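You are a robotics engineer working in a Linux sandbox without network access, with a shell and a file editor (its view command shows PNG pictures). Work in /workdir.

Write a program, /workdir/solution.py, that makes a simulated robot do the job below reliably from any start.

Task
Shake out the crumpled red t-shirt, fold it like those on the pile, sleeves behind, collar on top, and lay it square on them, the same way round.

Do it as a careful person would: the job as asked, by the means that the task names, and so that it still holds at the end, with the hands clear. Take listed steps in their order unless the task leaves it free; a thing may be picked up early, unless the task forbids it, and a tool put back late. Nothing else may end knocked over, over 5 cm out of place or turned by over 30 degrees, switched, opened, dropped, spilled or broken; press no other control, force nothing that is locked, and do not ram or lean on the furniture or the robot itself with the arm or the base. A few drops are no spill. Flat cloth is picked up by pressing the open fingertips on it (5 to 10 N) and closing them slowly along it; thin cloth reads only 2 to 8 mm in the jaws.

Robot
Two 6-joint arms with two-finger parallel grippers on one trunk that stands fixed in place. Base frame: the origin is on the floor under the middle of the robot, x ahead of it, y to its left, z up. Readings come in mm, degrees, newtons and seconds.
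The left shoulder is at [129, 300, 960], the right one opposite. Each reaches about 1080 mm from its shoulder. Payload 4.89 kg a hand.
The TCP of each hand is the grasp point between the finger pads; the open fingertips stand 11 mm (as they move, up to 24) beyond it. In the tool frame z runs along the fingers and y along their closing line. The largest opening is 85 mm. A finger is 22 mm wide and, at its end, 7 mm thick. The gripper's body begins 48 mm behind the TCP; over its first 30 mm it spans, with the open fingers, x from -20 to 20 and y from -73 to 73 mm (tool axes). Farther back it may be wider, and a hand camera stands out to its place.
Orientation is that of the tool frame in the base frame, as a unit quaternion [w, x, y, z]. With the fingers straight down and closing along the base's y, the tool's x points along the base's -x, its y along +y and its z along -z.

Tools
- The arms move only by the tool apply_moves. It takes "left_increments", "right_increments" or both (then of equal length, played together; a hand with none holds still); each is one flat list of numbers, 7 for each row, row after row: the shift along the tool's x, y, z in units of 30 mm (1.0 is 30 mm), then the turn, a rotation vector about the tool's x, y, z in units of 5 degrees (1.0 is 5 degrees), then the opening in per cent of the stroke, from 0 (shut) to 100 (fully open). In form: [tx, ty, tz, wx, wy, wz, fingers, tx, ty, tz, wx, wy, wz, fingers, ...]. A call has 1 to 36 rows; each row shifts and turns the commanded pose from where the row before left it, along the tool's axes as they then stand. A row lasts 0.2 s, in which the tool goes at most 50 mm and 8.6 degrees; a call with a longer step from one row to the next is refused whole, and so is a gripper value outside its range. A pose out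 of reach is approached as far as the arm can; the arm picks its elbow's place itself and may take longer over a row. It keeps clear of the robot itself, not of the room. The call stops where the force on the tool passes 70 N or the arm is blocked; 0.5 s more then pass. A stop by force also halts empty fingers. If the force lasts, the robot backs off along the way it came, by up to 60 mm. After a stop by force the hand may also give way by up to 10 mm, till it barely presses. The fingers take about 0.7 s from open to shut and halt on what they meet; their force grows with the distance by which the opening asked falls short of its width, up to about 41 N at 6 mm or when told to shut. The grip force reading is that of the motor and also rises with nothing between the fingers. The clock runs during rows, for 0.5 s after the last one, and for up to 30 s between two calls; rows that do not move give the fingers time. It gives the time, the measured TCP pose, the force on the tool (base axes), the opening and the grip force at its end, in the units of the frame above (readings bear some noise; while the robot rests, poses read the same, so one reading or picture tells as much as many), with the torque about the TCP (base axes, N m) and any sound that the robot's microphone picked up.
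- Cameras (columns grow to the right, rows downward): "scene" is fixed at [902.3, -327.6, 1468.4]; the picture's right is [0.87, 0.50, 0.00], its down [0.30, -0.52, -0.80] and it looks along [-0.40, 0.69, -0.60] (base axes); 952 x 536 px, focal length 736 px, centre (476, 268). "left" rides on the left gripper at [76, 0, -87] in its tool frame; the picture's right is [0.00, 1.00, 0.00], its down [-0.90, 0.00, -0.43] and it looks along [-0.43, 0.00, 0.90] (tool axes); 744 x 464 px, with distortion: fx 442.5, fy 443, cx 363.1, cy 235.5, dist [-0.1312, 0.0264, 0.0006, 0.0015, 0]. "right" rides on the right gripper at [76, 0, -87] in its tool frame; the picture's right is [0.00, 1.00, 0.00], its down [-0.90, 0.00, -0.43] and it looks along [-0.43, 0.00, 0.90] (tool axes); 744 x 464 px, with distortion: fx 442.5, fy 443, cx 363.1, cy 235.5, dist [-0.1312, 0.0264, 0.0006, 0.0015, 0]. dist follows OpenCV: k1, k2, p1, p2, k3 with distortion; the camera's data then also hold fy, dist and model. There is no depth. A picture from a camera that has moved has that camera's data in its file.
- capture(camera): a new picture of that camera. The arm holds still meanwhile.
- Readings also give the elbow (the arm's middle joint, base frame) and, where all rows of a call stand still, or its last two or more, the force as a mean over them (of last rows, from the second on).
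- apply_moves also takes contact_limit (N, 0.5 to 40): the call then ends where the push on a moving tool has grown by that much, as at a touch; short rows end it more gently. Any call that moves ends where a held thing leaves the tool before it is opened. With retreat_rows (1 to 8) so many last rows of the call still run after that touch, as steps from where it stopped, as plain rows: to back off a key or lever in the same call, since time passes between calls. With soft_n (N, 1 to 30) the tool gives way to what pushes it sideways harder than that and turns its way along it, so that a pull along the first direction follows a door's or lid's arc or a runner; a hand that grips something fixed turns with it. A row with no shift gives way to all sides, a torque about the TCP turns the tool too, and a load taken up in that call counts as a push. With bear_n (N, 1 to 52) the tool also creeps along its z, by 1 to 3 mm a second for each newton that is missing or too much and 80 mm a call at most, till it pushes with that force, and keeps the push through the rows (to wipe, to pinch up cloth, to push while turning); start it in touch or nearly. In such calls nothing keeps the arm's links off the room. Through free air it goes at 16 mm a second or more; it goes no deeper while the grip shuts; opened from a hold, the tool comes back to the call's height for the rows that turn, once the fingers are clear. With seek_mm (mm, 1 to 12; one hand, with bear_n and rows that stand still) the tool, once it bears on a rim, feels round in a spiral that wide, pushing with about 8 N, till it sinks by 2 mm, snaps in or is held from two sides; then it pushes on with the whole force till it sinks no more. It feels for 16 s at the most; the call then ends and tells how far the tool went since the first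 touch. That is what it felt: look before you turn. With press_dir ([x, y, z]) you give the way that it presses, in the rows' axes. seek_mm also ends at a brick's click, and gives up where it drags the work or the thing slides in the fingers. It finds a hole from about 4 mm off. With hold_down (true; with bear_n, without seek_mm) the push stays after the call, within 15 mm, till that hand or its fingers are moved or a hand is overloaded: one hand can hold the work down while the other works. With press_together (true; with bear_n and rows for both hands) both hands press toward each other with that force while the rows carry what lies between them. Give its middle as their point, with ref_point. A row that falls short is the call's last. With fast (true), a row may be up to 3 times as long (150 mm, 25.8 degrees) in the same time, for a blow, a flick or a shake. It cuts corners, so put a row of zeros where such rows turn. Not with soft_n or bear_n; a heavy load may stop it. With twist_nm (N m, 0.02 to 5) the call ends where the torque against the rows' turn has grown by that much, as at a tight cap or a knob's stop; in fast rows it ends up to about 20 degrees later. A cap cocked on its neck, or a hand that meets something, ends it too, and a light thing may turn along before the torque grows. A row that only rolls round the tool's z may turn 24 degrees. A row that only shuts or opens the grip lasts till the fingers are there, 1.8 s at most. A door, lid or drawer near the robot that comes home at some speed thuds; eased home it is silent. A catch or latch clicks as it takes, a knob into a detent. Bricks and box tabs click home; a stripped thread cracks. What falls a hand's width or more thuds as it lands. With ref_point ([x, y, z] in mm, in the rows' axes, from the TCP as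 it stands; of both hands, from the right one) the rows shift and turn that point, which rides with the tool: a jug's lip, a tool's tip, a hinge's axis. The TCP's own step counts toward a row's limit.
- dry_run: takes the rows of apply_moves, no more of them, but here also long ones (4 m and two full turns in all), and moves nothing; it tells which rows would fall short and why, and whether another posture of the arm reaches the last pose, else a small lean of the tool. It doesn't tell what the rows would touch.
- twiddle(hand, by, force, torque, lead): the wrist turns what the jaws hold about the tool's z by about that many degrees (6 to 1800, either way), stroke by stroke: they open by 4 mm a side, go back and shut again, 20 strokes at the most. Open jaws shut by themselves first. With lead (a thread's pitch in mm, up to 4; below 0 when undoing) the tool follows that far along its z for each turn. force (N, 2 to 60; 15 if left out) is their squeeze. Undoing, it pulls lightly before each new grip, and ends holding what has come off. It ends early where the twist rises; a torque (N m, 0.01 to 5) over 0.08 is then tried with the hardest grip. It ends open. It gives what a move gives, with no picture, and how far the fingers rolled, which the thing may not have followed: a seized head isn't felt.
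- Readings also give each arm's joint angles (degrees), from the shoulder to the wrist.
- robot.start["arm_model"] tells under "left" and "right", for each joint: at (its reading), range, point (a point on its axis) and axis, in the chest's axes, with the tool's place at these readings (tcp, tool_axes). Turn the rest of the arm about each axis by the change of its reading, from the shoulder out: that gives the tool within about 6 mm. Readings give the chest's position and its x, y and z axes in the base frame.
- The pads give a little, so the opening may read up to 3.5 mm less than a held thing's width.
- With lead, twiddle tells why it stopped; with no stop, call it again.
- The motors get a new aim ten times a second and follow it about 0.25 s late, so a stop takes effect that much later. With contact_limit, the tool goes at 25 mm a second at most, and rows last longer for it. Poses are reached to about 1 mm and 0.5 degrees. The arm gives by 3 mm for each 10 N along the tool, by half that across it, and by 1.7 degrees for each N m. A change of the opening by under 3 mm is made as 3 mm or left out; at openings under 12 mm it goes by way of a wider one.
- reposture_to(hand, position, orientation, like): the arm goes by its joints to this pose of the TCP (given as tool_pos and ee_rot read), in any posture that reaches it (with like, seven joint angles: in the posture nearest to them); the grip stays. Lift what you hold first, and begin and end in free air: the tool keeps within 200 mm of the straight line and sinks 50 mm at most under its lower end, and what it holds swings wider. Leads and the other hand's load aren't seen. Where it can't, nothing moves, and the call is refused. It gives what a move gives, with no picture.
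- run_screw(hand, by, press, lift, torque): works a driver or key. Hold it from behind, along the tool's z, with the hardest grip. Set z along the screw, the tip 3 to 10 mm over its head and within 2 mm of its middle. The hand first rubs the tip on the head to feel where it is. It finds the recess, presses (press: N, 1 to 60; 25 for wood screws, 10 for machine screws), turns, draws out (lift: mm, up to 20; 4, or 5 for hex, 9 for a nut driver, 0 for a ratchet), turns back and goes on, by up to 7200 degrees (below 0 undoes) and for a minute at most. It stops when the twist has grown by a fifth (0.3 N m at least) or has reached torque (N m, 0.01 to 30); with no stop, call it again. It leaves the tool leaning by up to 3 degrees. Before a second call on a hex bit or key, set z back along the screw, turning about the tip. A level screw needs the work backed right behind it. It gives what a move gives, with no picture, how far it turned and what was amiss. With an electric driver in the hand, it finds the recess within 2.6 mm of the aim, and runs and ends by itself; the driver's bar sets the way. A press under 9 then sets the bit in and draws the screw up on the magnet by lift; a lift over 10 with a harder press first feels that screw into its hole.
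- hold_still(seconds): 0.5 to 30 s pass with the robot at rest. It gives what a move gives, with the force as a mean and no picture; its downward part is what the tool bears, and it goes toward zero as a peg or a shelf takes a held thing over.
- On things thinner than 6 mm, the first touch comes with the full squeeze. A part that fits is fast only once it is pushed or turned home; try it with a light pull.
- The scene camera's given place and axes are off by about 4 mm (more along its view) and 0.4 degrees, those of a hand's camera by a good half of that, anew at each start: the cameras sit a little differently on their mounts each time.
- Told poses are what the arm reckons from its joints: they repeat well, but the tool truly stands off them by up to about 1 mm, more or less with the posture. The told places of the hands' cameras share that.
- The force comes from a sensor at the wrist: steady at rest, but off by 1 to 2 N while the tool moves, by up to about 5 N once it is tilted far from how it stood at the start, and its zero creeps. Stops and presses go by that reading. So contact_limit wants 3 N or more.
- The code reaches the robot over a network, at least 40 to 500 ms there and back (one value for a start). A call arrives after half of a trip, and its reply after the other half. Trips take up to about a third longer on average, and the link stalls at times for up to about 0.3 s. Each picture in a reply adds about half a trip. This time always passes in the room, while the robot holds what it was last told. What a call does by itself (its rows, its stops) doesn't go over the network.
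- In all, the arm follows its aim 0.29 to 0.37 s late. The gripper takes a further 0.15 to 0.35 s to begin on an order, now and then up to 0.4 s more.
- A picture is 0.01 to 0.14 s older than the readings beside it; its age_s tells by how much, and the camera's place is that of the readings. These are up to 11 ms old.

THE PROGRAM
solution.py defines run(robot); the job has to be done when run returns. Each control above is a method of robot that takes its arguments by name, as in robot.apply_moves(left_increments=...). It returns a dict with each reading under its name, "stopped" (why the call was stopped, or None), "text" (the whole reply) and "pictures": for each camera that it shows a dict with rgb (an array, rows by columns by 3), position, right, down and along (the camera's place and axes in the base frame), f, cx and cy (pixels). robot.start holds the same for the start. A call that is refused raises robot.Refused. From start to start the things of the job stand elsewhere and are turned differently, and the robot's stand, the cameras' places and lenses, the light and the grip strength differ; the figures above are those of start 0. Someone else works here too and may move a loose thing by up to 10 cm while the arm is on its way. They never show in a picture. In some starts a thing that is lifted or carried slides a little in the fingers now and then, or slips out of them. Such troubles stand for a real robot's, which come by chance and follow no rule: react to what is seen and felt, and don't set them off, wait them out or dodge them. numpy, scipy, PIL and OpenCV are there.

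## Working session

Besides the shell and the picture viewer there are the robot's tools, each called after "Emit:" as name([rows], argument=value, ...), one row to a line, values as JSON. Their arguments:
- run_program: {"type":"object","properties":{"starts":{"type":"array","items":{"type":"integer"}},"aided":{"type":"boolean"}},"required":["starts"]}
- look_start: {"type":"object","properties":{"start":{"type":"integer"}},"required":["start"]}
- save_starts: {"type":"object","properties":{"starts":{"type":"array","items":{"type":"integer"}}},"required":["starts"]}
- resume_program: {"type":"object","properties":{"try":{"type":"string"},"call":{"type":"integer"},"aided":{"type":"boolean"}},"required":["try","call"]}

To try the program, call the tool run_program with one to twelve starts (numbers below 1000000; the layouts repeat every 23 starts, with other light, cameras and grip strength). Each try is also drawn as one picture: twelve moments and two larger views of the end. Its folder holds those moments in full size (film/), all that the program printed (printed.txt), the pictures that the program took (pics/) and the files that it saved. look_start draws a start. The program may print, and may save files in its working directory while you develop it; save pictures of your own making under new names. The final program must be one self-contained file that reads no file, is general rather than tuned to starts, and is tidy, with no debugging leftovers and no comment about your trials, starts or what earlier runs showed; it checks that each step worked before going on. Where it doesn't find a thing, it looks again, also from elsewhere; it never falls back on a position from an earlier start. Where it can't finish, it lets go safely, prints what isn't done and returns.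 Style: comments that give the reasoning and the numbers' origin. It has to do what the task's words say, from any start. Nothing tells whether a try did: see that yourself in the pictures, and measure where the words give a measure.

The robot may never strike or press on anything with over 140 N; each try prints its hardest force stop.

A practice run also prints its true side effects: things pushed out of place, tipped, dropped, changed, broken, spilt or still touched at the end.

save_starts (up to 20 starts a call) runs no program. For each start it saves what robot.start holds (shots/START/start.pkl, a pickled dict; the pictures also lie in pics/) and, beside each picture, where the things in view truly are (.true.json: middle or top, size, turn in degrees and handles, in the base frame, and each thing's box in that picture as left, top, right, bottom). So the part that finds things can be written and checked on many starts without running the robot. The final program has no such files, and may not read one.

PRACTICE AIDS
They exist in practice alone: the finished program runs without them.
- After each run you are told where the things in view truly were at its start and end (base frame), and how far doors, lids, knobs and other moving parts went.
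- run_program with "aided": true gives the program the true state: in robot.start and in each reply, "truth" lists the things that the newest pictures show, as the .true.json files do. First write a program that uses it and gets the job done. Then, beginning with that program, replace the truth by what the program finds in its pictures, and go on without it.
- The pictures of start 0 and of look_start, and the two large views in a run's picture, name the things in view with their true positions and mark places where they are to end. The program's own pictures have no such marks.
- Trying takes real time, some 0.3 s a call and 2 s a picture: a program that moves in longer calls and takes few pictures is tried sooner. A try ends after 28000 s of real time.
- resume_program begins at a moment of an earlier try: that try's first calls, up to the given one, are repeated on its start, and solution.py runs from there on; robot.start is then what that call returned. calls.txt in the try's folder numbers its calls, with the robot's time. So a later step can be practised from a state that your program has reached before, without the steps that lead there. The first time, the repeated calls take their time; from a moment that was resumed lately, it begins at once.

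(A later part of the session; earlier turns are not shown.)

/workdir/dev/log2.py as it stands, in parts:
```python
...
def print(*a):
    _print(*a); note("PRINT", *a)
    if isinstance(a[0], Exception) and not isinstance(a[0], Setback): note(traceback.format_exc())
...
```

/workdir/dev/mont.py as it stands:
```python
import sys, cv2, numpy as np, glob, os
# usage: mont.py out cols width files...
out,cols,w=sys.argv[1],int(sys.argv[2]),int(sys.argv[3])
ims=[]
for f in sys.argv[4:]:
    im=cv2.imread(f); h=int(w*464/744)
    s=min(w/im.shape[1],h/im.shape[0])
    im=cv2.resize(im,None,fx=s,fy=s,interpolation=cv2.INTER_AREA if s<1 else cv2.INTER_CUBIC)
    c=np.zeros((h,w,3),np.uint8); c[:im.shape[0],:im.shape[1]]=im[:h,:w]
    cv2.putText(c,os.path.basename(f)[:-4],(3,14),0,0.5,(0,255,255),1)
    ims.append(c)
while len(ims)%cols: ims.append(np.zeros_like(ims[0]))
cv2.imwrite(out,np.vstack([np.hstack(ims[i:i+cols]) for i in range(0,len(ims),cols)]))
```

View /workdir/out/a.png

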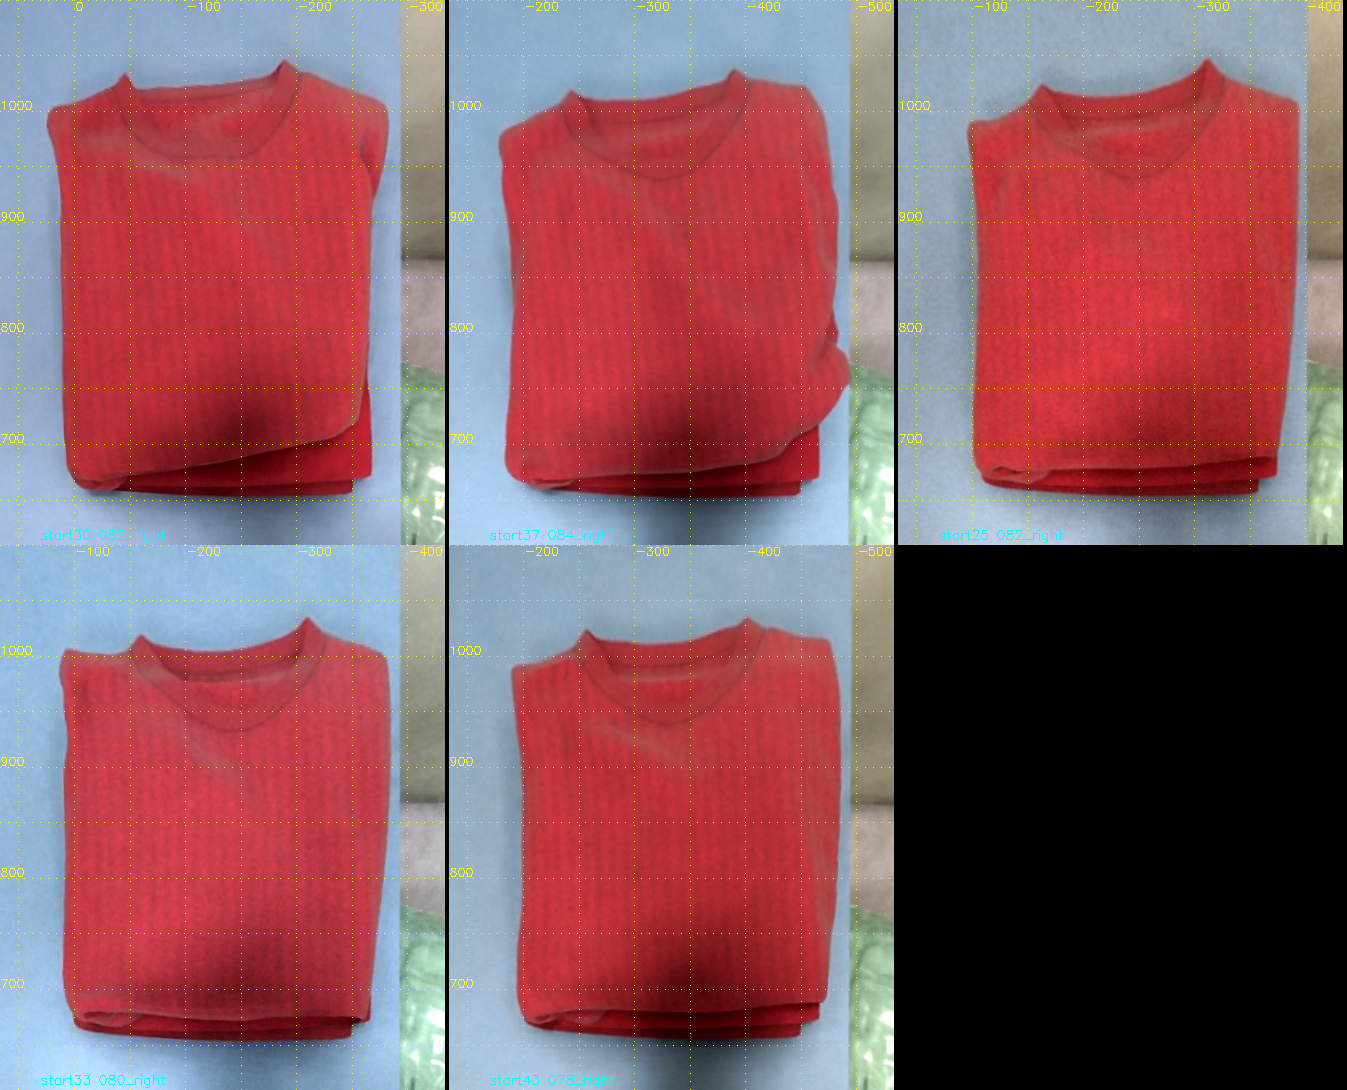

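View /workdir/runs/016_start28/film.png

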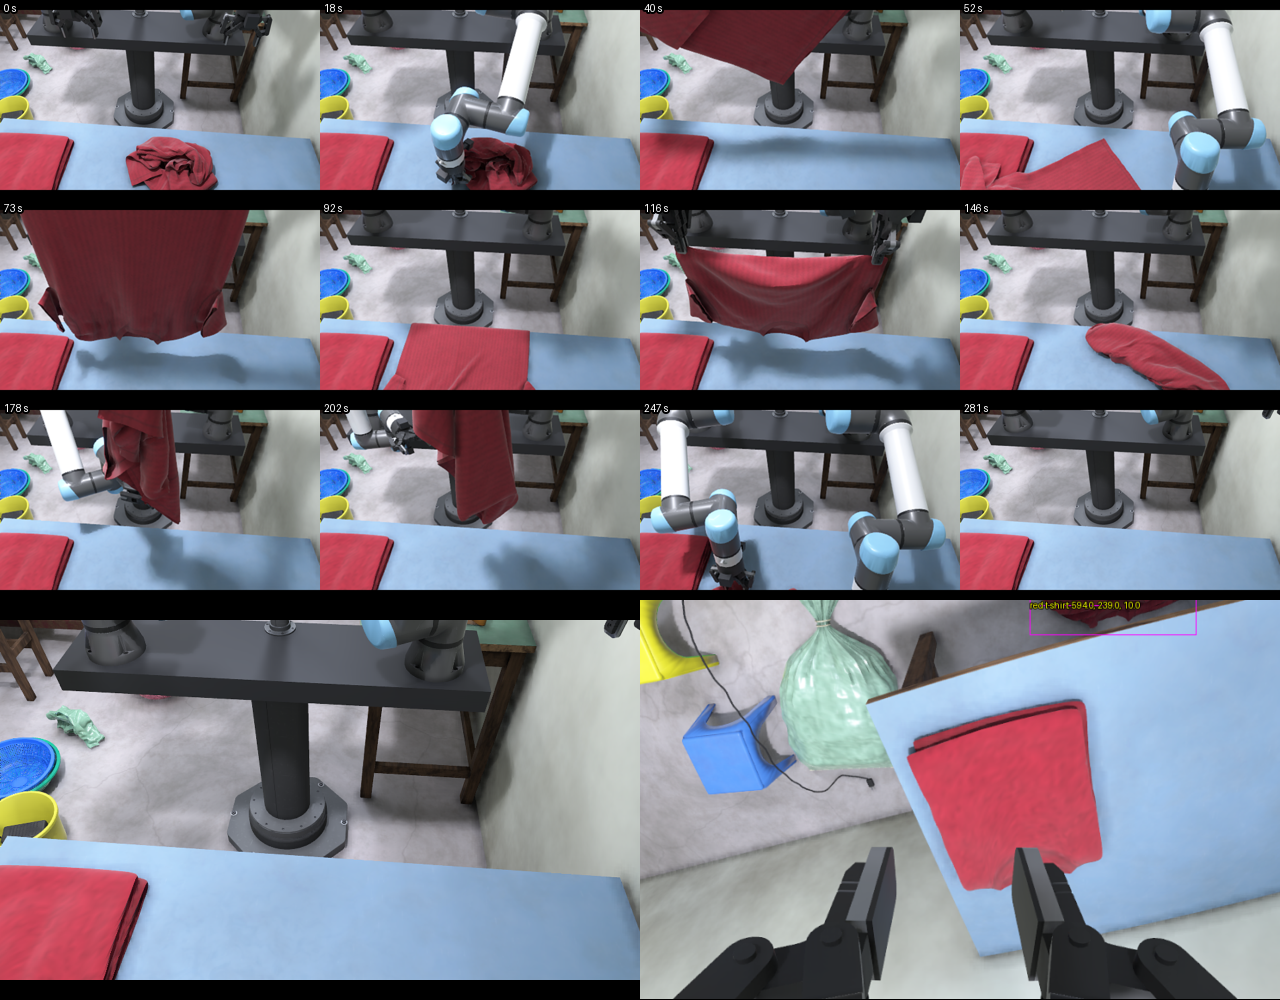

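```bash
cd /workdir; sed -n 38,50p runs/016_start28/calls.txt | cut -c1-300; echo; cut -c1-170 runs/016_start28/log.txt | grep -v "fit_corner\|fit_line" | tail -32; python3 - <<'EOF'
import re,glob
for f in sorted(glob.glob('runs/016_*/log.txt')):
    L=[(int(m[1]),float(m[2]),int(m[3]),int(m[4]),m[5]) for l in open(f) if (m:=re.match(r'\[(\d+) t=([\d.]+) r=(\d+) n=(\d+)\] (\S+)',l))]
    d=sorted([(b[2]-a[2],b[0],round(b[1]-a[1],1),b[4]) for a,b in zip(L,L[1:])],reverse=True)[:4]
    print(f,L[-1][2],d)
EOF
```

```text
38 108.8 s apply_moves
39 110.5 s apply_moves
40 112.8 s apply_moves
41 116.1 s apply_moves
42 119.4 s apply_moves
43 127.9 s apply_moves
44 130.2 s apply_moves
45 138.4 s apply_moves
46 139.7 s apply_moves
47 142.2 s apply_moves
48 145.3 s apply_moves
49 145.6 s capture
50 146.0 s capture

  69 pic right
PRINT the second hem corner does not show
[70 t=201.7 r=7335 n=16] lay_out L [741,164,1606] 3.2 [2,3,1] R [486,-67,1000] 85.2 [-7,-1,-1] 
[71 t=203.4 r=7359 n=4] lay_out/shake L [741,165,1606] 3.2 [2,3,1] R [486,-67,1000] 85.2 [-7,-2,-1] 
[72 t=205.6 r=7391 n=6] lay_out L [741,164,1606] 3.2 [3,3,1] R [759,158,940] 85.2 [-8,-2,-0] 
[73 t=207.8 r=7416 n=2] lay_out L [741,164,1605] 3.2 [3,2,1] R [759,158,940] 0.0 [-7,-2,-0] 
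[74 t=210.0 r=7443 n=6] lay_out L [740,164,1606] 3.2 [3,3,1] R [759,159,1040] 85.2 [-8,-1,-1] 
[75 t=220.8 r=7568 n=2] lay_out L [741,164,1605] 3.2 [3,2,0] R [759,159,1040] 4.0 [-7,-1,-1] 
[76 t=224.4 r=7656 n=10] lay_out/carry L [694,344,1400] 3.2 [1,-4,2] R [684,-197,1402] 3.6 [-3,5,-1] 
[77 t=226.1 r=7690 n=4] lay_out/shake L [693,344,1400] 3.6 [1,-3,0] R [683,-197,1401] 3.6 [-3,5,-0] 
[78 t=231.6 r=7811 n=22] lay_out/carry L [1013,348,831] 3.6 [0,-4,2] R [1010,-199,836] 3.6 [-3,6,1] 
[79 t=233.5 r=7857 n=5] lay_out/let_go L [1013,350,830] 3.2 [70,0,90] R [990,-205,912] 50.4 [-2,1,-1] 
[80 t=236.3 r=7942 n=5] take_second_corner/look L [1013,350,831] 3.2 [1,1,2] R [618,-22,1233] 85.2 [-10,-20,40] 
  81 pic right
[82 t=238.9 r=8017 n=1] take_second_corner/look L [1013,350,830] 3.2 [1,2,1] R [557,58,1174] 85.2 [-20,-10,30] 
  83 pic right
[84 t=241.9 r=8106 n=4] take_second_corner/pinch_corner L [1013,350,831] 3.2 [0,1,1] R [898,-13,855] 54.5 [-1,0,0] 
  85 pic right
[86 t=244.7 r=8175 n=3] take_second_corner/pinch_corner/pinch L [1013,350,831] 3.2 [1,1,1] R [893,-15,781] 54.5 [-1,1,1] 
[87 t=247.1 r=8263 n=7] take_second_corner/pinch_corner/pinch L [1013,350,831] 3.2 [1,1,1] R [894,-15,764] 54.5 [-1,0,3] stopped in row 7 (right hand): the force on the t
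[88 t=251.4 r=8449 n=4] take_second_corner/pinch_corner/pinch L [1013,349,831] 3.2 [0,1,1] R [894,-14,767] 4.0 [-2,-1,6] 
[89 t=255.6 r=8642 n=14] shake_out L [746,309,1487] 3.2 [1,1,1] R [742,-56,1485] 4.0 [-5,1,-1] 
[90 t=258.6 r=8766 n=20] shake_out L [746,334,1487] 3.2 [1,-1,1] R [743,-78,1484] 4.0 [-6,3,-1] stopped in row 11 (right hand): the force on the tool changed by as much a
[91 t=259.6 r=8806 n=1] shake_out/carry L [744,328,1488] 3.2 [1,0,1] R [741,-71,1486] 4.0 [-6,2,-1] 
[92 t=262.3 r=8940 n=8] shake_out/shake L [743,328,1489] 3.2 [0,0,1] R [740,-71,1488] 4.0 [-6,2,-0] 
[93 t=264.6 r=9034 n=6] shake_out/carry L [962,328,1446] 3.2 [3,1,1] R [962,-78,1439] 4.0 [-9,0,-2] 
[94 t=268.4 r=9145 n=14] shake_out L [892,329,1225] 3.2 [4,1,2] R [891,-78,1218] 4.0 [-8,1,-2] 
[95 t=272.4 r=9239 n=14] shake_out/carry L [510,328,798] 3.2 [50,-60,50] R [505,-65,799] 4.0 [-1,2,0] 
[96 t=275.7 r=9335 n=5] shake_out/let_go L [510,328,878] 40.4 [0,30,80] R [496,-66,878] 40.0 [-1,0,1] 
[97 t=278.7 r=9341 n=5] put_down/let_go L [509,328,958] 40.4 [-1,1,1] R [484,-68,958] 40.8 [-1,1,1] 
[98 t=280.5 r=9347 n=4] put_down L [570,560,1224] 40.4 [70,0,0] R [564,-299,1224] 40.8 [-1,0,0] 
PRINT Not done: the shirt is not folded.
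runs/016_start25/log.txt 6085 [(384, 51, 6.5, 'fold_onto_pile/pinch'), (379, 43, 6.2, 'fold_in_half/carry'), (355, 53, 4.5, 'fold_onto_pile/carry'), (314, 15, 5.7, 'lay_out/carry')]
runs/016_start28/log.txt 9347 [(689, 43, 8.5, 'put_down/let_go'), (455, 45, 8.2, 'put_down'), (353, 23, 6.5, 'take_second_corner/pinch_corner/pinch'), (311, 15, 5.6, 'lay_out/carry')]
runs/016_start30/log.txt 5956 [(407, 12, 10.8, 'lay_out'), (377, 16, 8.0, 'lay_out/let_go'), (325, 45, 5.0, 'fold_in_half/carry'), (259, 55, 4.2, 'fold_onto_pile/carry')]
runs/016_start33/log.txt 5975 [(469, 12, 10.7, 'lay_out'), (396, 51, 6.3, 'fold_onto_pile/pinch'), (342, 43, 4.9, 'fold_in_half/carry'), (321, 15, 5.4, 'lay_out/carry')]
runs/016_start37/log.txt 6299 [(376, 15, 5.4, 'lay_out/carry'), (308, 43, 5.9, 'fold_in_half/carry'), (293, 51, 3.3, 'fold_onto_pile/pinch'), (286, 12, 6.7, 'lay_out')]
runs/016_start43/log.txt 5827 [(442, 51, 6.3, 'fold_onto_pile/pinch'), (357, 15, 5.6, 'lay_out/carry'), (318, 53, 4.5, 'fold_onto_pile/carry'), (291, 12, 7.4, 'lay_out')]
```

```bash
cd /workdir; for s in 30 37 25 33 43; do echo "== $s"; grep -v "fit_corner\|rate_corner\| pic " runs/016_start$s/log.txt | awk '/shake_out\/let_go/{p=1} p' | sed 's/stopped in row.*//' | cut -c1-150 | grep "neckline\|fit_line\|measure_packet\|find_pile\|pinch L.*n=4\|n=4\] .*pinch\|FAULT\|PRINT"; ls runs/016_start$s/pics | grep png | tr '\n' ' '; echo; done
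```

```text
== 30
     fit_line ([662,38] [100,3] 1.2)
     fit_line ([642,507] [100,-0] 0.0)
     find_neckline (1.3 [1007,295])
     find_neckline (1.6 [1072,265])
[40 t=108.7 r=3627 n=4] fold_in_half/pinch L [697,482,766] 3.6 [-2,-1,7] R [734,62,767] 4.4 [0,1,4] 
[47 t=129.6 r=4465 n=8] fold_onto_pile/measure_packet/look L [651,272,1282] 85.2 [1,1,-1] R [629,-159,1294] 84.8 [0,10,30] 
     fit_line ([809,-269] [100,-0] 1.9)
     find_neckline (2.7 [1012,-129])
     find_pile ([842,-133] [100,-0])
     fit_line ([785,395] [100,0] 4.0)
     find_neckline (2.7 [746,49])
     measure_packet ([746,49] [787,395] [0,-100])
[53 t=141.8 r=4940 n=4] fold_onto_pile/pinch L [934,360,768] 5.6 [0,-2,7] R [889,115,770] 7.1 [-2,1,4] 
     find_neckline (2.0 [1028,-118])
PRINT The shirt lies folded on the pile.
000_left.png 000_right.png 000_scene.png 002_left.png 003_right.png 006_left.png 024_right.png 026_right.png 044_left.png 045_right.png 048_left.png 064_left.png 065_right.png 081_left.png 082_right.png 
== 37
     fit_line ([675,-102] [100,-5] 1.2)
     fit_line ([651,364] [100,-8] 1.0)
     find_neckline (2.9 [1064,103])
[38 t=95.6 r=3494 n=4] fold_in_half/pinch L [713,340,767] 3.5 [-1,-0,6] R [699,-80,766] 4.5 [-1,0,4] 
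[45 t=116.4 r=4284 n=8] fold_onto_pile/measure_packet/look L [651,161,1284] 85.0 [0,-10,0] R [630,-302,1294] 85.0 [-20,0,-10] 
     fit_line ([826,-468] [100,-1] 1.5)
     find_neckline (2.8 [1008,-329])
     find_pile ([840,-332] [100,-1])
     fit_line ([777,288] [100,-7] 1.3)
     find_neckline (3.0 [741,-56])
     measure_packet ([741,-56] [777,288] [-7,-100])
[51 t=128.5 r=4947 n=4] fold_onto_pile/pinch L [921,243,770] 7.3 [-1,1,7] R [891,7,769] 4.5 [-1,0,4] 
[52 t=131.0 r=5160 n=4] fold_onto_pile/pinch L [921,243,770] 7.3 [-1,0,7] R [891,6,776] 52.1 [-70,20,-70] 
[55 t=137.8 r=5631 n=4] fold_onto_pile/pinch L [921,243,770] 7.3 [0,0,2] R [892,8,769] 6.6 [-1,1,7] 
     find_neckline (2.1 [1025,-315])
PRINT The shirt lies folded on the pile.
000_left.png 000_right.png 000_scene.png 002_left.png 003_right.png 005_left.png 023_right.png 026_right.png 044_left.png 045_right.png 062_left.png 063_right.png 083_left.png 084_right.png 
== 25
     fit_line ([663,-57] [100,0] 0.0)
     fit_line ([650,398] [100,0] 0.0)
     find_neckline (2.0 [1070,163])
[38 t=108.9 r=3531 n=4] fold_in_half/pinch L [700,375,766] 6.7 [-1,0,6] R [727,-38,767] 3.6 [-1,-0,5] 
[45 t=132.3 r=4469 n=8] fold_onto_pile/measure_packet/look L [650,162,1284] 84.7 [20,40,-50] R [630,-267,1294] 85.2 [10,-30,40] 
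     fit_line ([825,-375] [100,-1] 1.4)
     find_neckline (2.3 [1010,-235])
     find_pile ([841,-239] [100,-1])
     fit_line ([754,295] [100,-1] 2.6)
     find_neckline (3.0 [759,-46])
     measure_packet ([759,-46] [780,295] [-1,-100])
[51 t=148.3 r=5072 n=4] fold_onto_pile/pinch L [926,259,768] 5.5 [-0,1,5] R [904,23,770] 6.5 [-1,1,6] 
     find_neckline (1.8 [1032,-241])
PRINT The shirt lies folded on the pile.
000_left.png 000_right.png 000_scene.png 002_left.png 003_right.png 006_left.png 025_right.png 027_right.png 046_left.png 047_right.png 063_left.png 064_right.png 081_left.png 082_right.png 
== 33
     fit_line ([673,-58] [100,-3] 1.0)
     fit_line ([673,395] [100,-5] 1.2)
     find_neckline (2.7 [1077,151])
[38 t=104.0 r=3584 n=4] fold_in_half/pinch L [717,372,766] 3.6 [-2,1,8] R [728,-34,766] 6.9 [-0,-1,5] 
[45 t=124.4 r=4451 n=8] fold_onto_pile/measure_packet/look L [650,169,1283] 84.8 [50,-30,80] R [630,-259,1294] 84.8 [1,0,0] 
     fit_line ([828,-368] [100,-1] 1.5)
     find_neckline (2.5 [1011,-229])
     find_pile ([843,-232] [100,-1])
     fit_line ([779,301] [100,-2] 2.0)
     find_neckline (3.0 [751,-42])
     measure_packet ([751,-42] [775,302] [-2,-100])
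[51 t=139.4 r=5054 n=4] fold_onto_pile/pinch L [920,263,768] 7.3 [-1,1,8] R [899,24,770] 7.6 [1,-1,5] 
     find_neckline (2.2 [1019,-242])
PRINT The shirt lies folded on the pile.
000_left.png 000_right.png 000_scene.png 002_left.png 003_right.png 006_left.png 025_right.png 027_right.png 045_left.png 046_right.png 062_left.png 063_right.png 079_left.png 080_right.png 
== 43
     fit_line ([664,-102] [100,-2] 1.0)
     fit_line ([677,350] [100,-0] 0.0)
     find_neckline (2.3 [1052,125])
[38 t=92.2 r=3457 n=4] fold_in_half/pinch L [685,329,767] 3.9 [-1,-1,5] R [708,-81,766] 6.4 [-1,-0,4] 
[45 t=111.3 r=4174 n=8] fold_onto_pile/measure_packet/look L [649,160,1284] 85.1 [-20,-60,-50] R [630,-300,1294] 85.1 [-50,10,-30] 
     fit_line ([860,-469] [100,-0] 1.9)
     find_neckline (2.7 [1013,-330])
     find_pile ([844,-333] [100,-0])
     fit_line ([772,294] [100,-2] 2.2)
     find_neckline (3.0 [747,-58])
     measure_packet ([747,-58] [772,294] [-2,-100])
[51 t=126.2 r=4822 n=4] fold_onto_pile/pinch L [917,256,768] 4.8 [-0,-0,5] R [893,13,770] 7.1 [-0,0,5] 
     find_neckline (2.5 [1027,-328])
PRINT The shirt lies folded on the pile.
000_left.png 000_right.png 000_scene.png 002_left.png 003_right.png 005_left.png 023_right.png 026_right.png 043_left.png 044_right.png 060_left.png 061_right.png 077_left.png 078_right.png 
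```

```bash
cd /workdir; R=runs/016_start; python3 dev/o.py out/a.png 1.6 3 ${R}30/pics/044_left.png:570:1150:-110:670 ${R}37/pics/044_left.png:570:1150:-260:520 ${R}25/pics/046_left.png:570:1150:-220:560 ${R}33/pics/045_left.png:570:1150:-220:560 ${R}43/pics/043_left.png:570:1150:-260:520 ${R}28/pics/$(ls ${R}28/pics | grep "_left.png" | sed -n 4p):610:1190:-260:520;  python3 dev/o.py out/b.png 1.2 3 ${R}30/pics/064_left.png:560:1180:0:450:748 ${R}37/pics/062_left.png:560:1180:-100:350:748 ${R}25/pics/063_left.png:560:1180:-100:350:748 ${R}33/pics/062_left.png:560:1180:-100:350:748 ${R}43/pics/060_left.png:560:1180:-100:350:748
```

```text
(no output)
```

View /workdir/out/a.png

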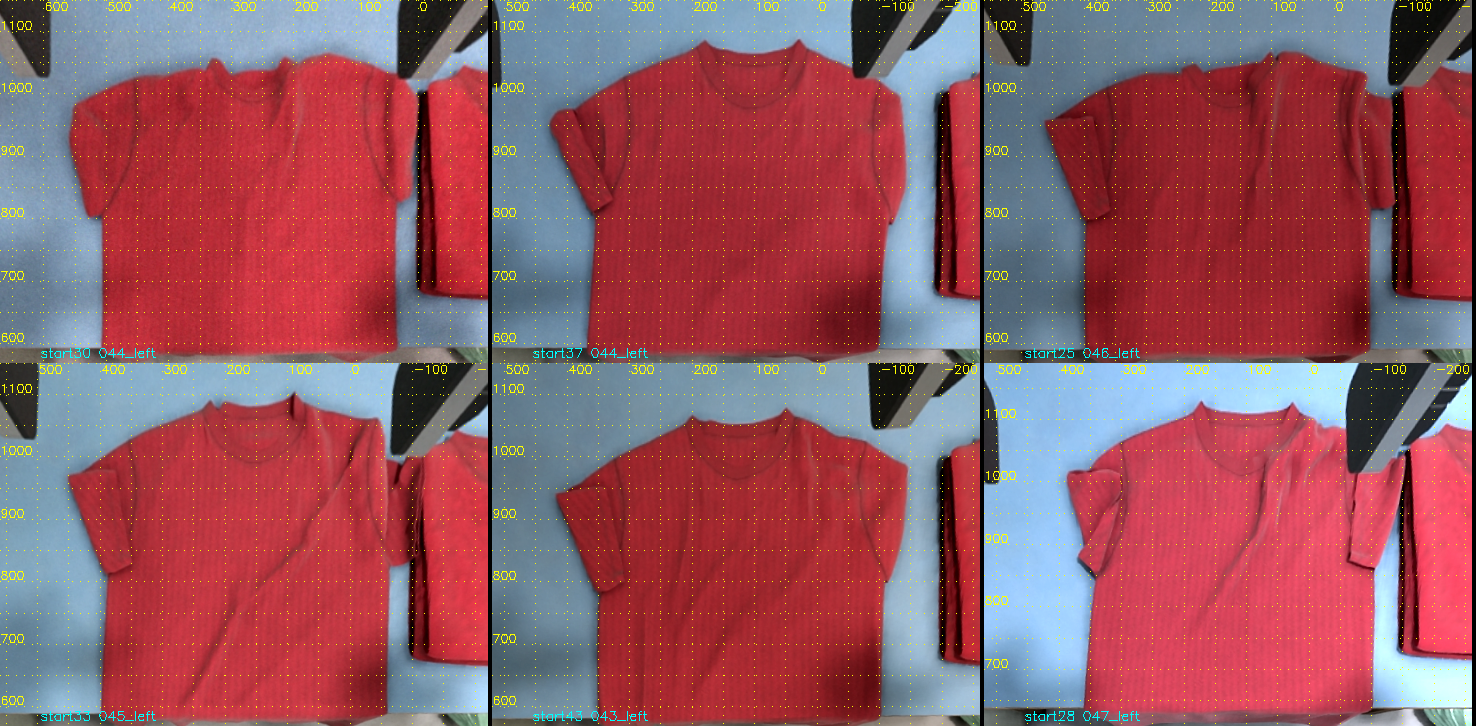

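View /workdir/out/b.png

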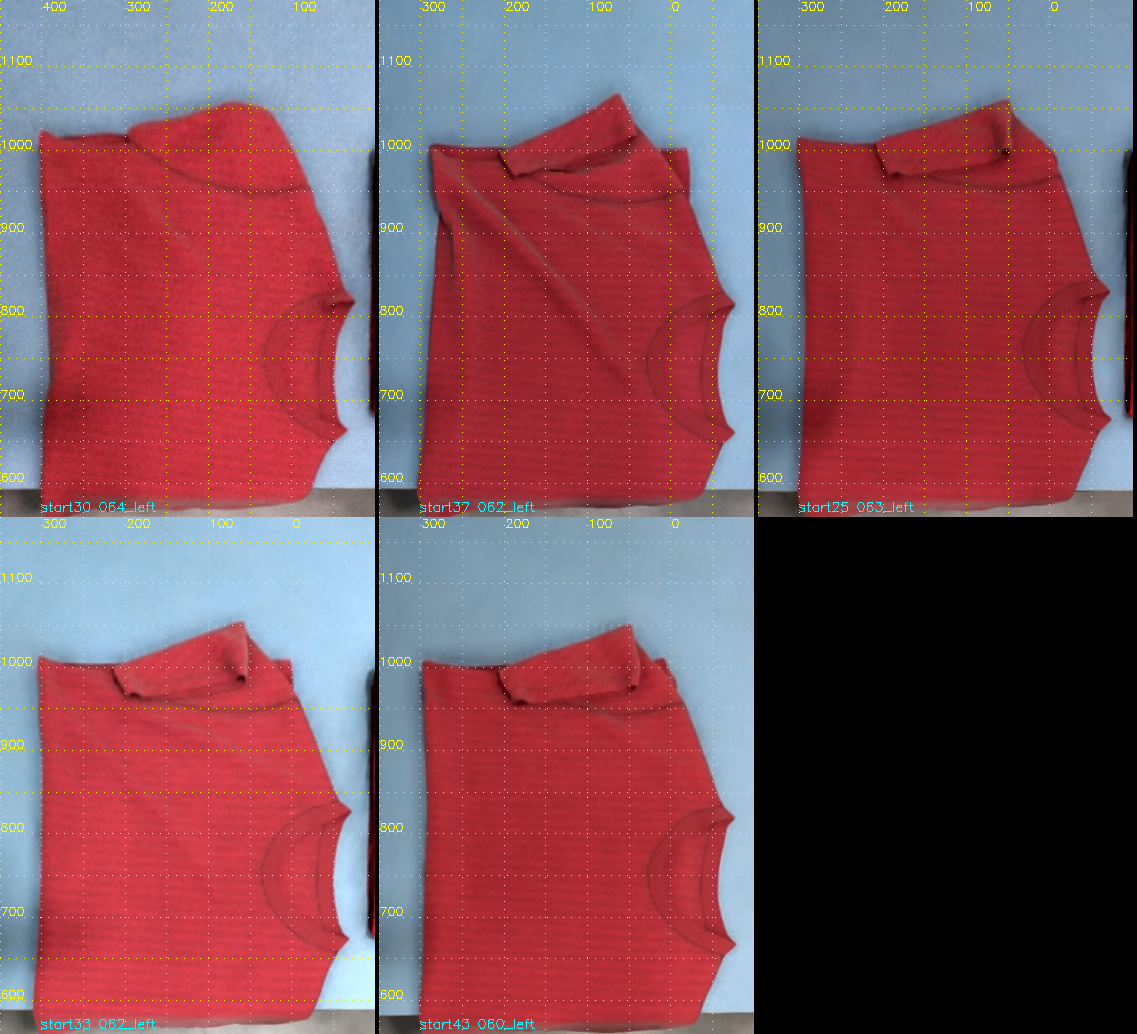

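```bash
cd /workdir; ls runs/016_start37/film; R=runs/016_start; python3 dev/mont.py out/a.png 2 744 ${R}37/pics/083_left.png ${R}37/pics/084_right.png ${R}37/pics/063_right.png ${R}30/pics/082_right.png; grep "^\[" ${R}37/log.txt | tail -18 | sed 's/stopped in row.*//' | cut -c1-140
```

```text
00_0s.png
01_15s.png
02_31s.png
03_48s.png
04_62s.png
05_75s.png
06_80s.png
07_96s.png
08_110s.png
09_123s.png
10_139s.png
11_158s.png
[43 t=110.5 r=4093 n=20] fold_in_half/carry L [977,297,777] 3.1 [-0,-2,-0] R [555,279,781] 3.8 [-20,10,0] 
[44 t=113.0 r=4241 n=5] fold_in_half/let_go L [973,335,852] 30.1 [-10,-90,-30] R [562,271,862] 30.1 [-70,50,0] 
[45 t=116.4 r=4284 n=8] fold_onto_pile/measure_packet/look L [651,161,1284] 85.0 [0,-10,0] R [630,-302,1294] 85.0 [-20,0,-10] 
[48 t=121.0 r=4362 n=11] fold_onto_pile/pinch L [921,243,781] 52.5 [20,30,-10] R [892,6,780] 52.1 [-60,70,-10] 
[49 t=123.1 r=4492 n=7] fold_onto_pile/pinch L [921,243,781] 52.5 [20,30,-20] R [891,6,766] 52.5 [-1,0,2] 
[50 t=125.2 r=4654 n=7] fold_onto_pile/pinch L [921,243,766] 52.5 [-0,0,2] R [891,6,767] 52.5 [-1,0,1] 
[51 t=128.5 r=4947 n=4] fold_onto_pile/pinch L [921,243,770] 7.3 [-1,1,7] R [891,7,769] 4.5 [-1,0,4] 
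[52 t=131.0 r=5160 n=4] fold_onto_pile/pinch L [921,243,770] 7.3 [-1,0,7] R [891,6,776] 52.1 [-70,20,-70] 
[53 t=132.6 r=5271 n=1] fold_onto_pile/pinch L [921,243,770] 7.3 [-1,0,7] R [891,7,780] 59.8 [-40,40,-50] 
[54 t=134.6 r=5414 n=7] fold_onto_pile/pinch L [921,243,770] 7.3 [0,0,2] R [891,7,765] 59.8 [-1,0,2] 
[55 t=137.8 r=5631 n=4] fold_onto_pile/pinch L [921,243,770] 7.3 [0,0,2] R [892,8,769] 6.6 [-1,1,7] 
[56 t=139.3 r=5700 n=4] fold_onto_pile/carry L [921,245,907] 6.6 [0,-40,-80] R [888,7,902] 6.3 [-1,1,-2] 
[57 t=144.1 r=5907 n=18] fold_onto_pile/carry L [697,-223,1341] 5.6 [2,-1,-2] R [924,-254,1343] 5.9 [-3,0,-2] 
[58 t=146.4 r=5982 n=8] fold_onto_pile/shake L [697,-224,1340] 5.6 [1,-1,-1] R [925,-254,1343] 5.9 [-2,0,-2] 
[59 t=149.9 r=6075 n=12] fold_onto_pile/carry L [693,-443,1085] 5.6 [-0,-1,-2] R [931,-469,1099] 5.9 [-1,1,-1] 
[60 t=153.2 r=6231 n=12] fold_onto_pile/carry L [702,-189,820] 5.6 [1,-2,-1] R [933,-199,827] 5.2 [1,-2,-1] 
[61 t=154.9 r=6290 n=5] fold_onto_pile/let_go L [702,-138,883] 29.7 [0,-2,-1] R [919,-174,906] 30.4 [2,-2,-1] 
[62 t=157.4 r=6299 n=6] inspect/look L [691,66,1226] 85.0 [30,10,-30] R [650,-332,1252] 85.0 [10,-10,-40] 
```

View /workdir/out/a.png

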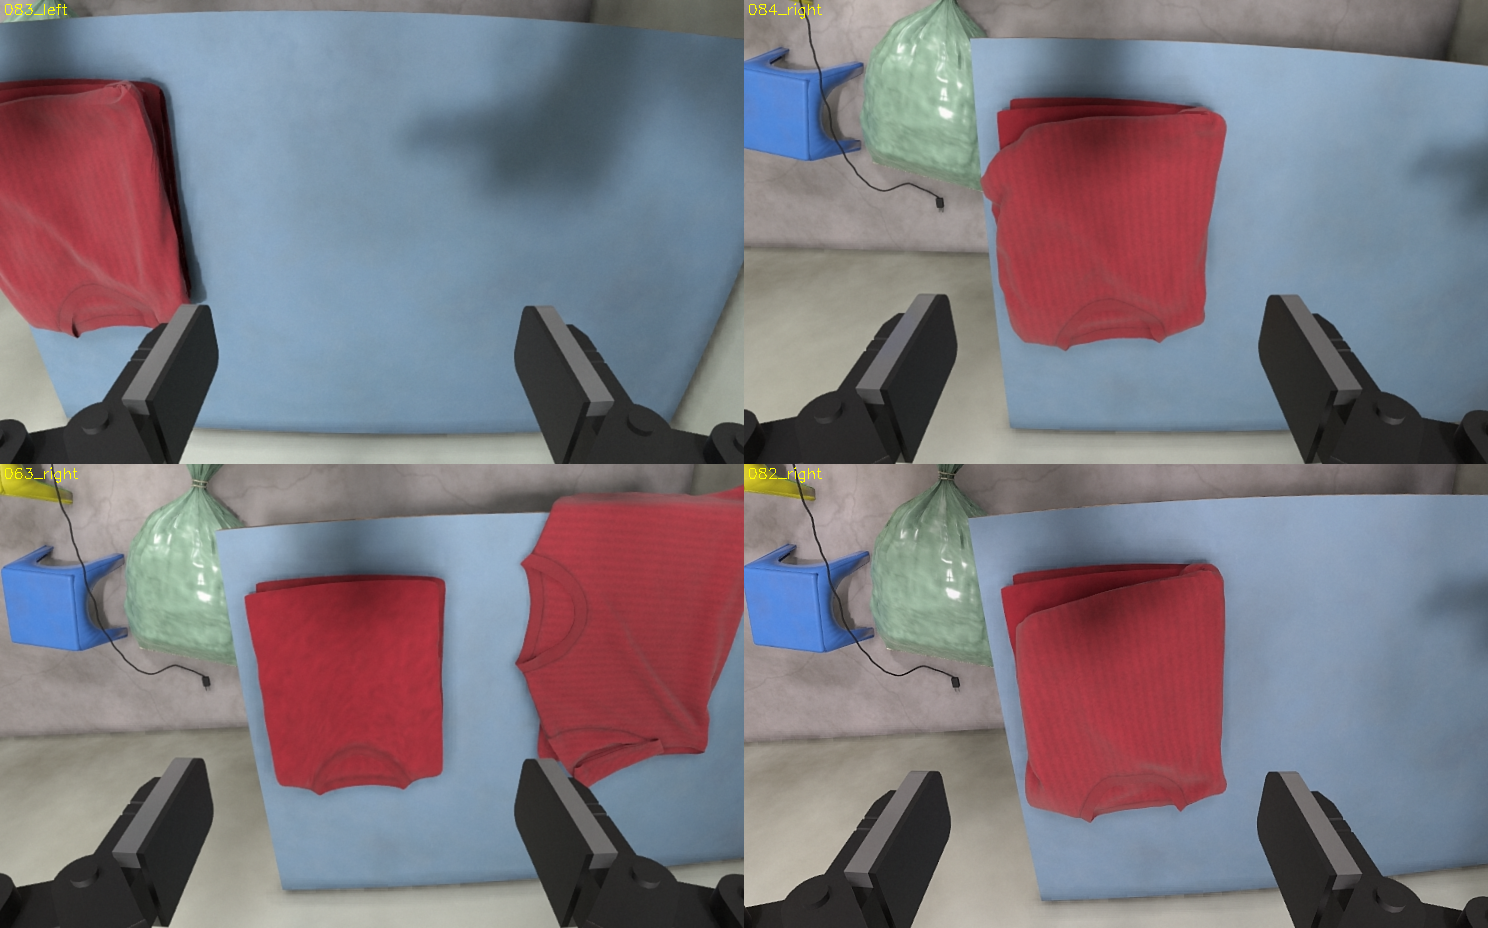

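View /workdir/runs/016_start37/film.png

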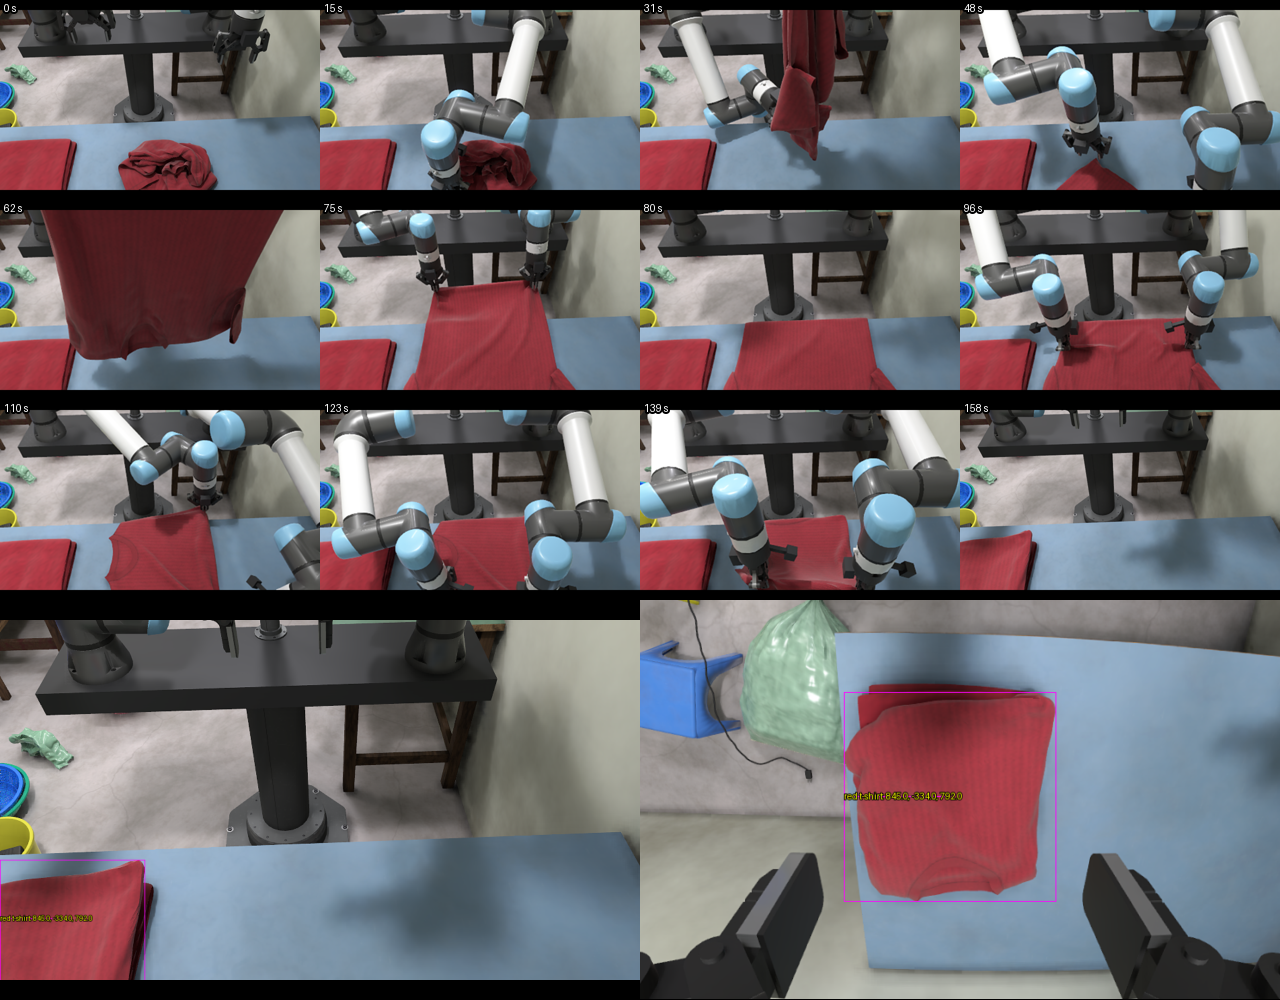

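```bash
cd /workdir; R=runs/016_start28; ls $R/pics | grep png | tr '\n' ' '; ls $R/film | tr '\n' ' '; P=($(ls $R/pics/*.png | tail -9)); python3 dev/mont.py out/a.png 3 560 ${P[@]}
```

```text
000_left.png 000_right.png 000_scene.png 002_left.png 003_right.png 006_left.png 026_right.png 028_right.png 047_left.png 048_right.png 069_left.png 070_right.png 073_left.png 092_right.png 094_right.png 109_right.png 111_right.png 113_right.png 00_0s.png 01_18s.png 02_40s.png 03_52s.png 04_73s.png 05_92s.png 06_116s.png 07_146s.png 08_178s.png 09_202s.png 10_247s.png 11_281s.png 
```

View /workdir/out/a.png

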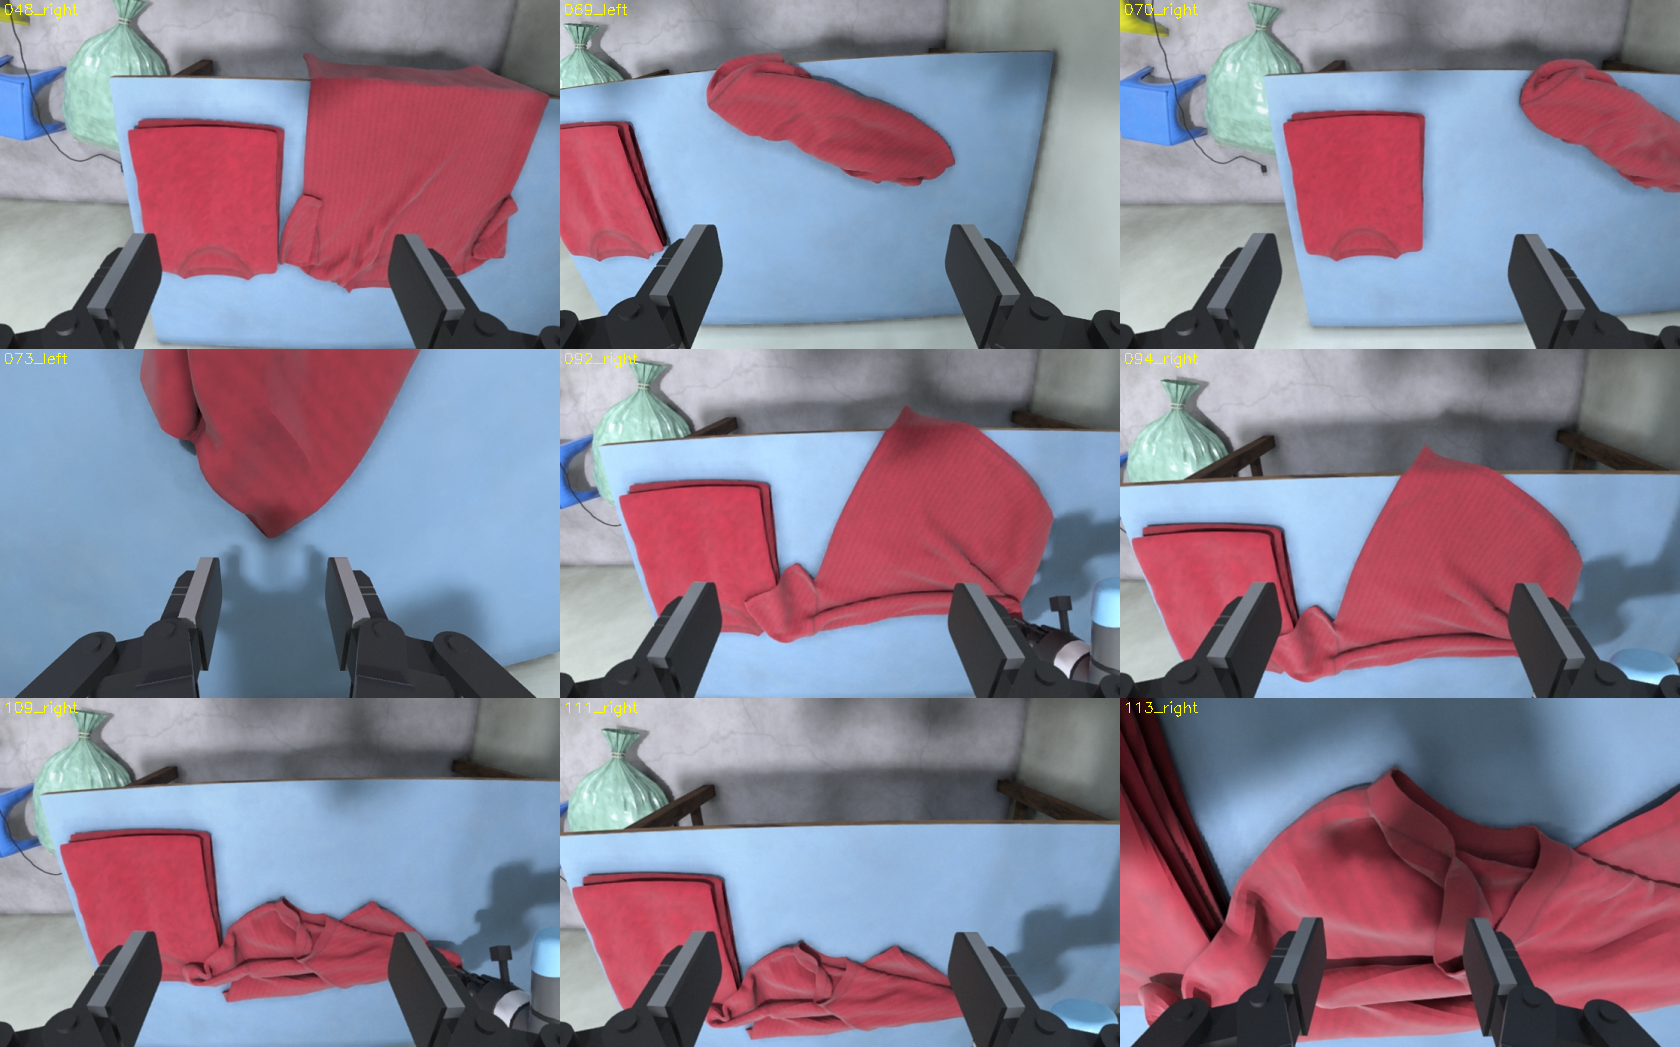

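```bash
cd /workdir; for s in 0 1 3; do ls runs/015_start$s/pics | grep png | tail -7 | tr '\n' ' '; echo; done; P=(); for s in 0 1 3; do L=($(ls runs/015_start$s/pics/*.png | tail -5 | head -3)); P+=(${L[@]}); done; python3 dev/mont.py out/a.png 3 560 ${P[@]}; grep -h "fit_corner" -A0 runs/016_start28/log.txt | tail -4; for s in 30 37 25 33 43 28; do awk '/take_second_corner\/look/{p=1} /shake_out/{p=0} p' runs/016_start$s/log.txt | grep fit_corner | head -2 | tr '\n' ' '; echo; done
```

```text
076_left.png 077_right.png 085_scene.png 088_scene.png 090_right.png 095_left.png 096_right.png 
061_left.png 062_right.png 070_scene.png 073_scene.png 075_right.png 080_left.png 081_right.png 
068_left.png 069_right.png 082_scene.png 085_scene.png 087_right.png 092_left.png 093_right.png 
--
     fit_corner (2.0 [869,-6] [98,-20])
--
     fit_corner (1.6 [865,-7] [98,-17])
     fit_corner (0.7 [650,303] [93,-36])      fit_corner (0.4 [651,298] [95,-32]) 
     fit_corner (0.6 [747,22] [97,-24])      fit_corner (0.5 [746,24] [97,-23]) 
     fit_corner (0.4 [698,148] [98,-18])      fit_corner (0.4 [699,149] [98,-18]) 
     fit_corner (0.4 [720,107] [100,-5])      fit_corner (0.4 [719,106] [100,-4]) 
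     fit_corner (1.5 [758,23] [99,-11])      fit_corner (1.3 [757,19] [100,-4]) 
     fit_corner (0.4 [694,115] [99,-12])      fit_corner (0.4 [693,116] [99,-16]) 
```

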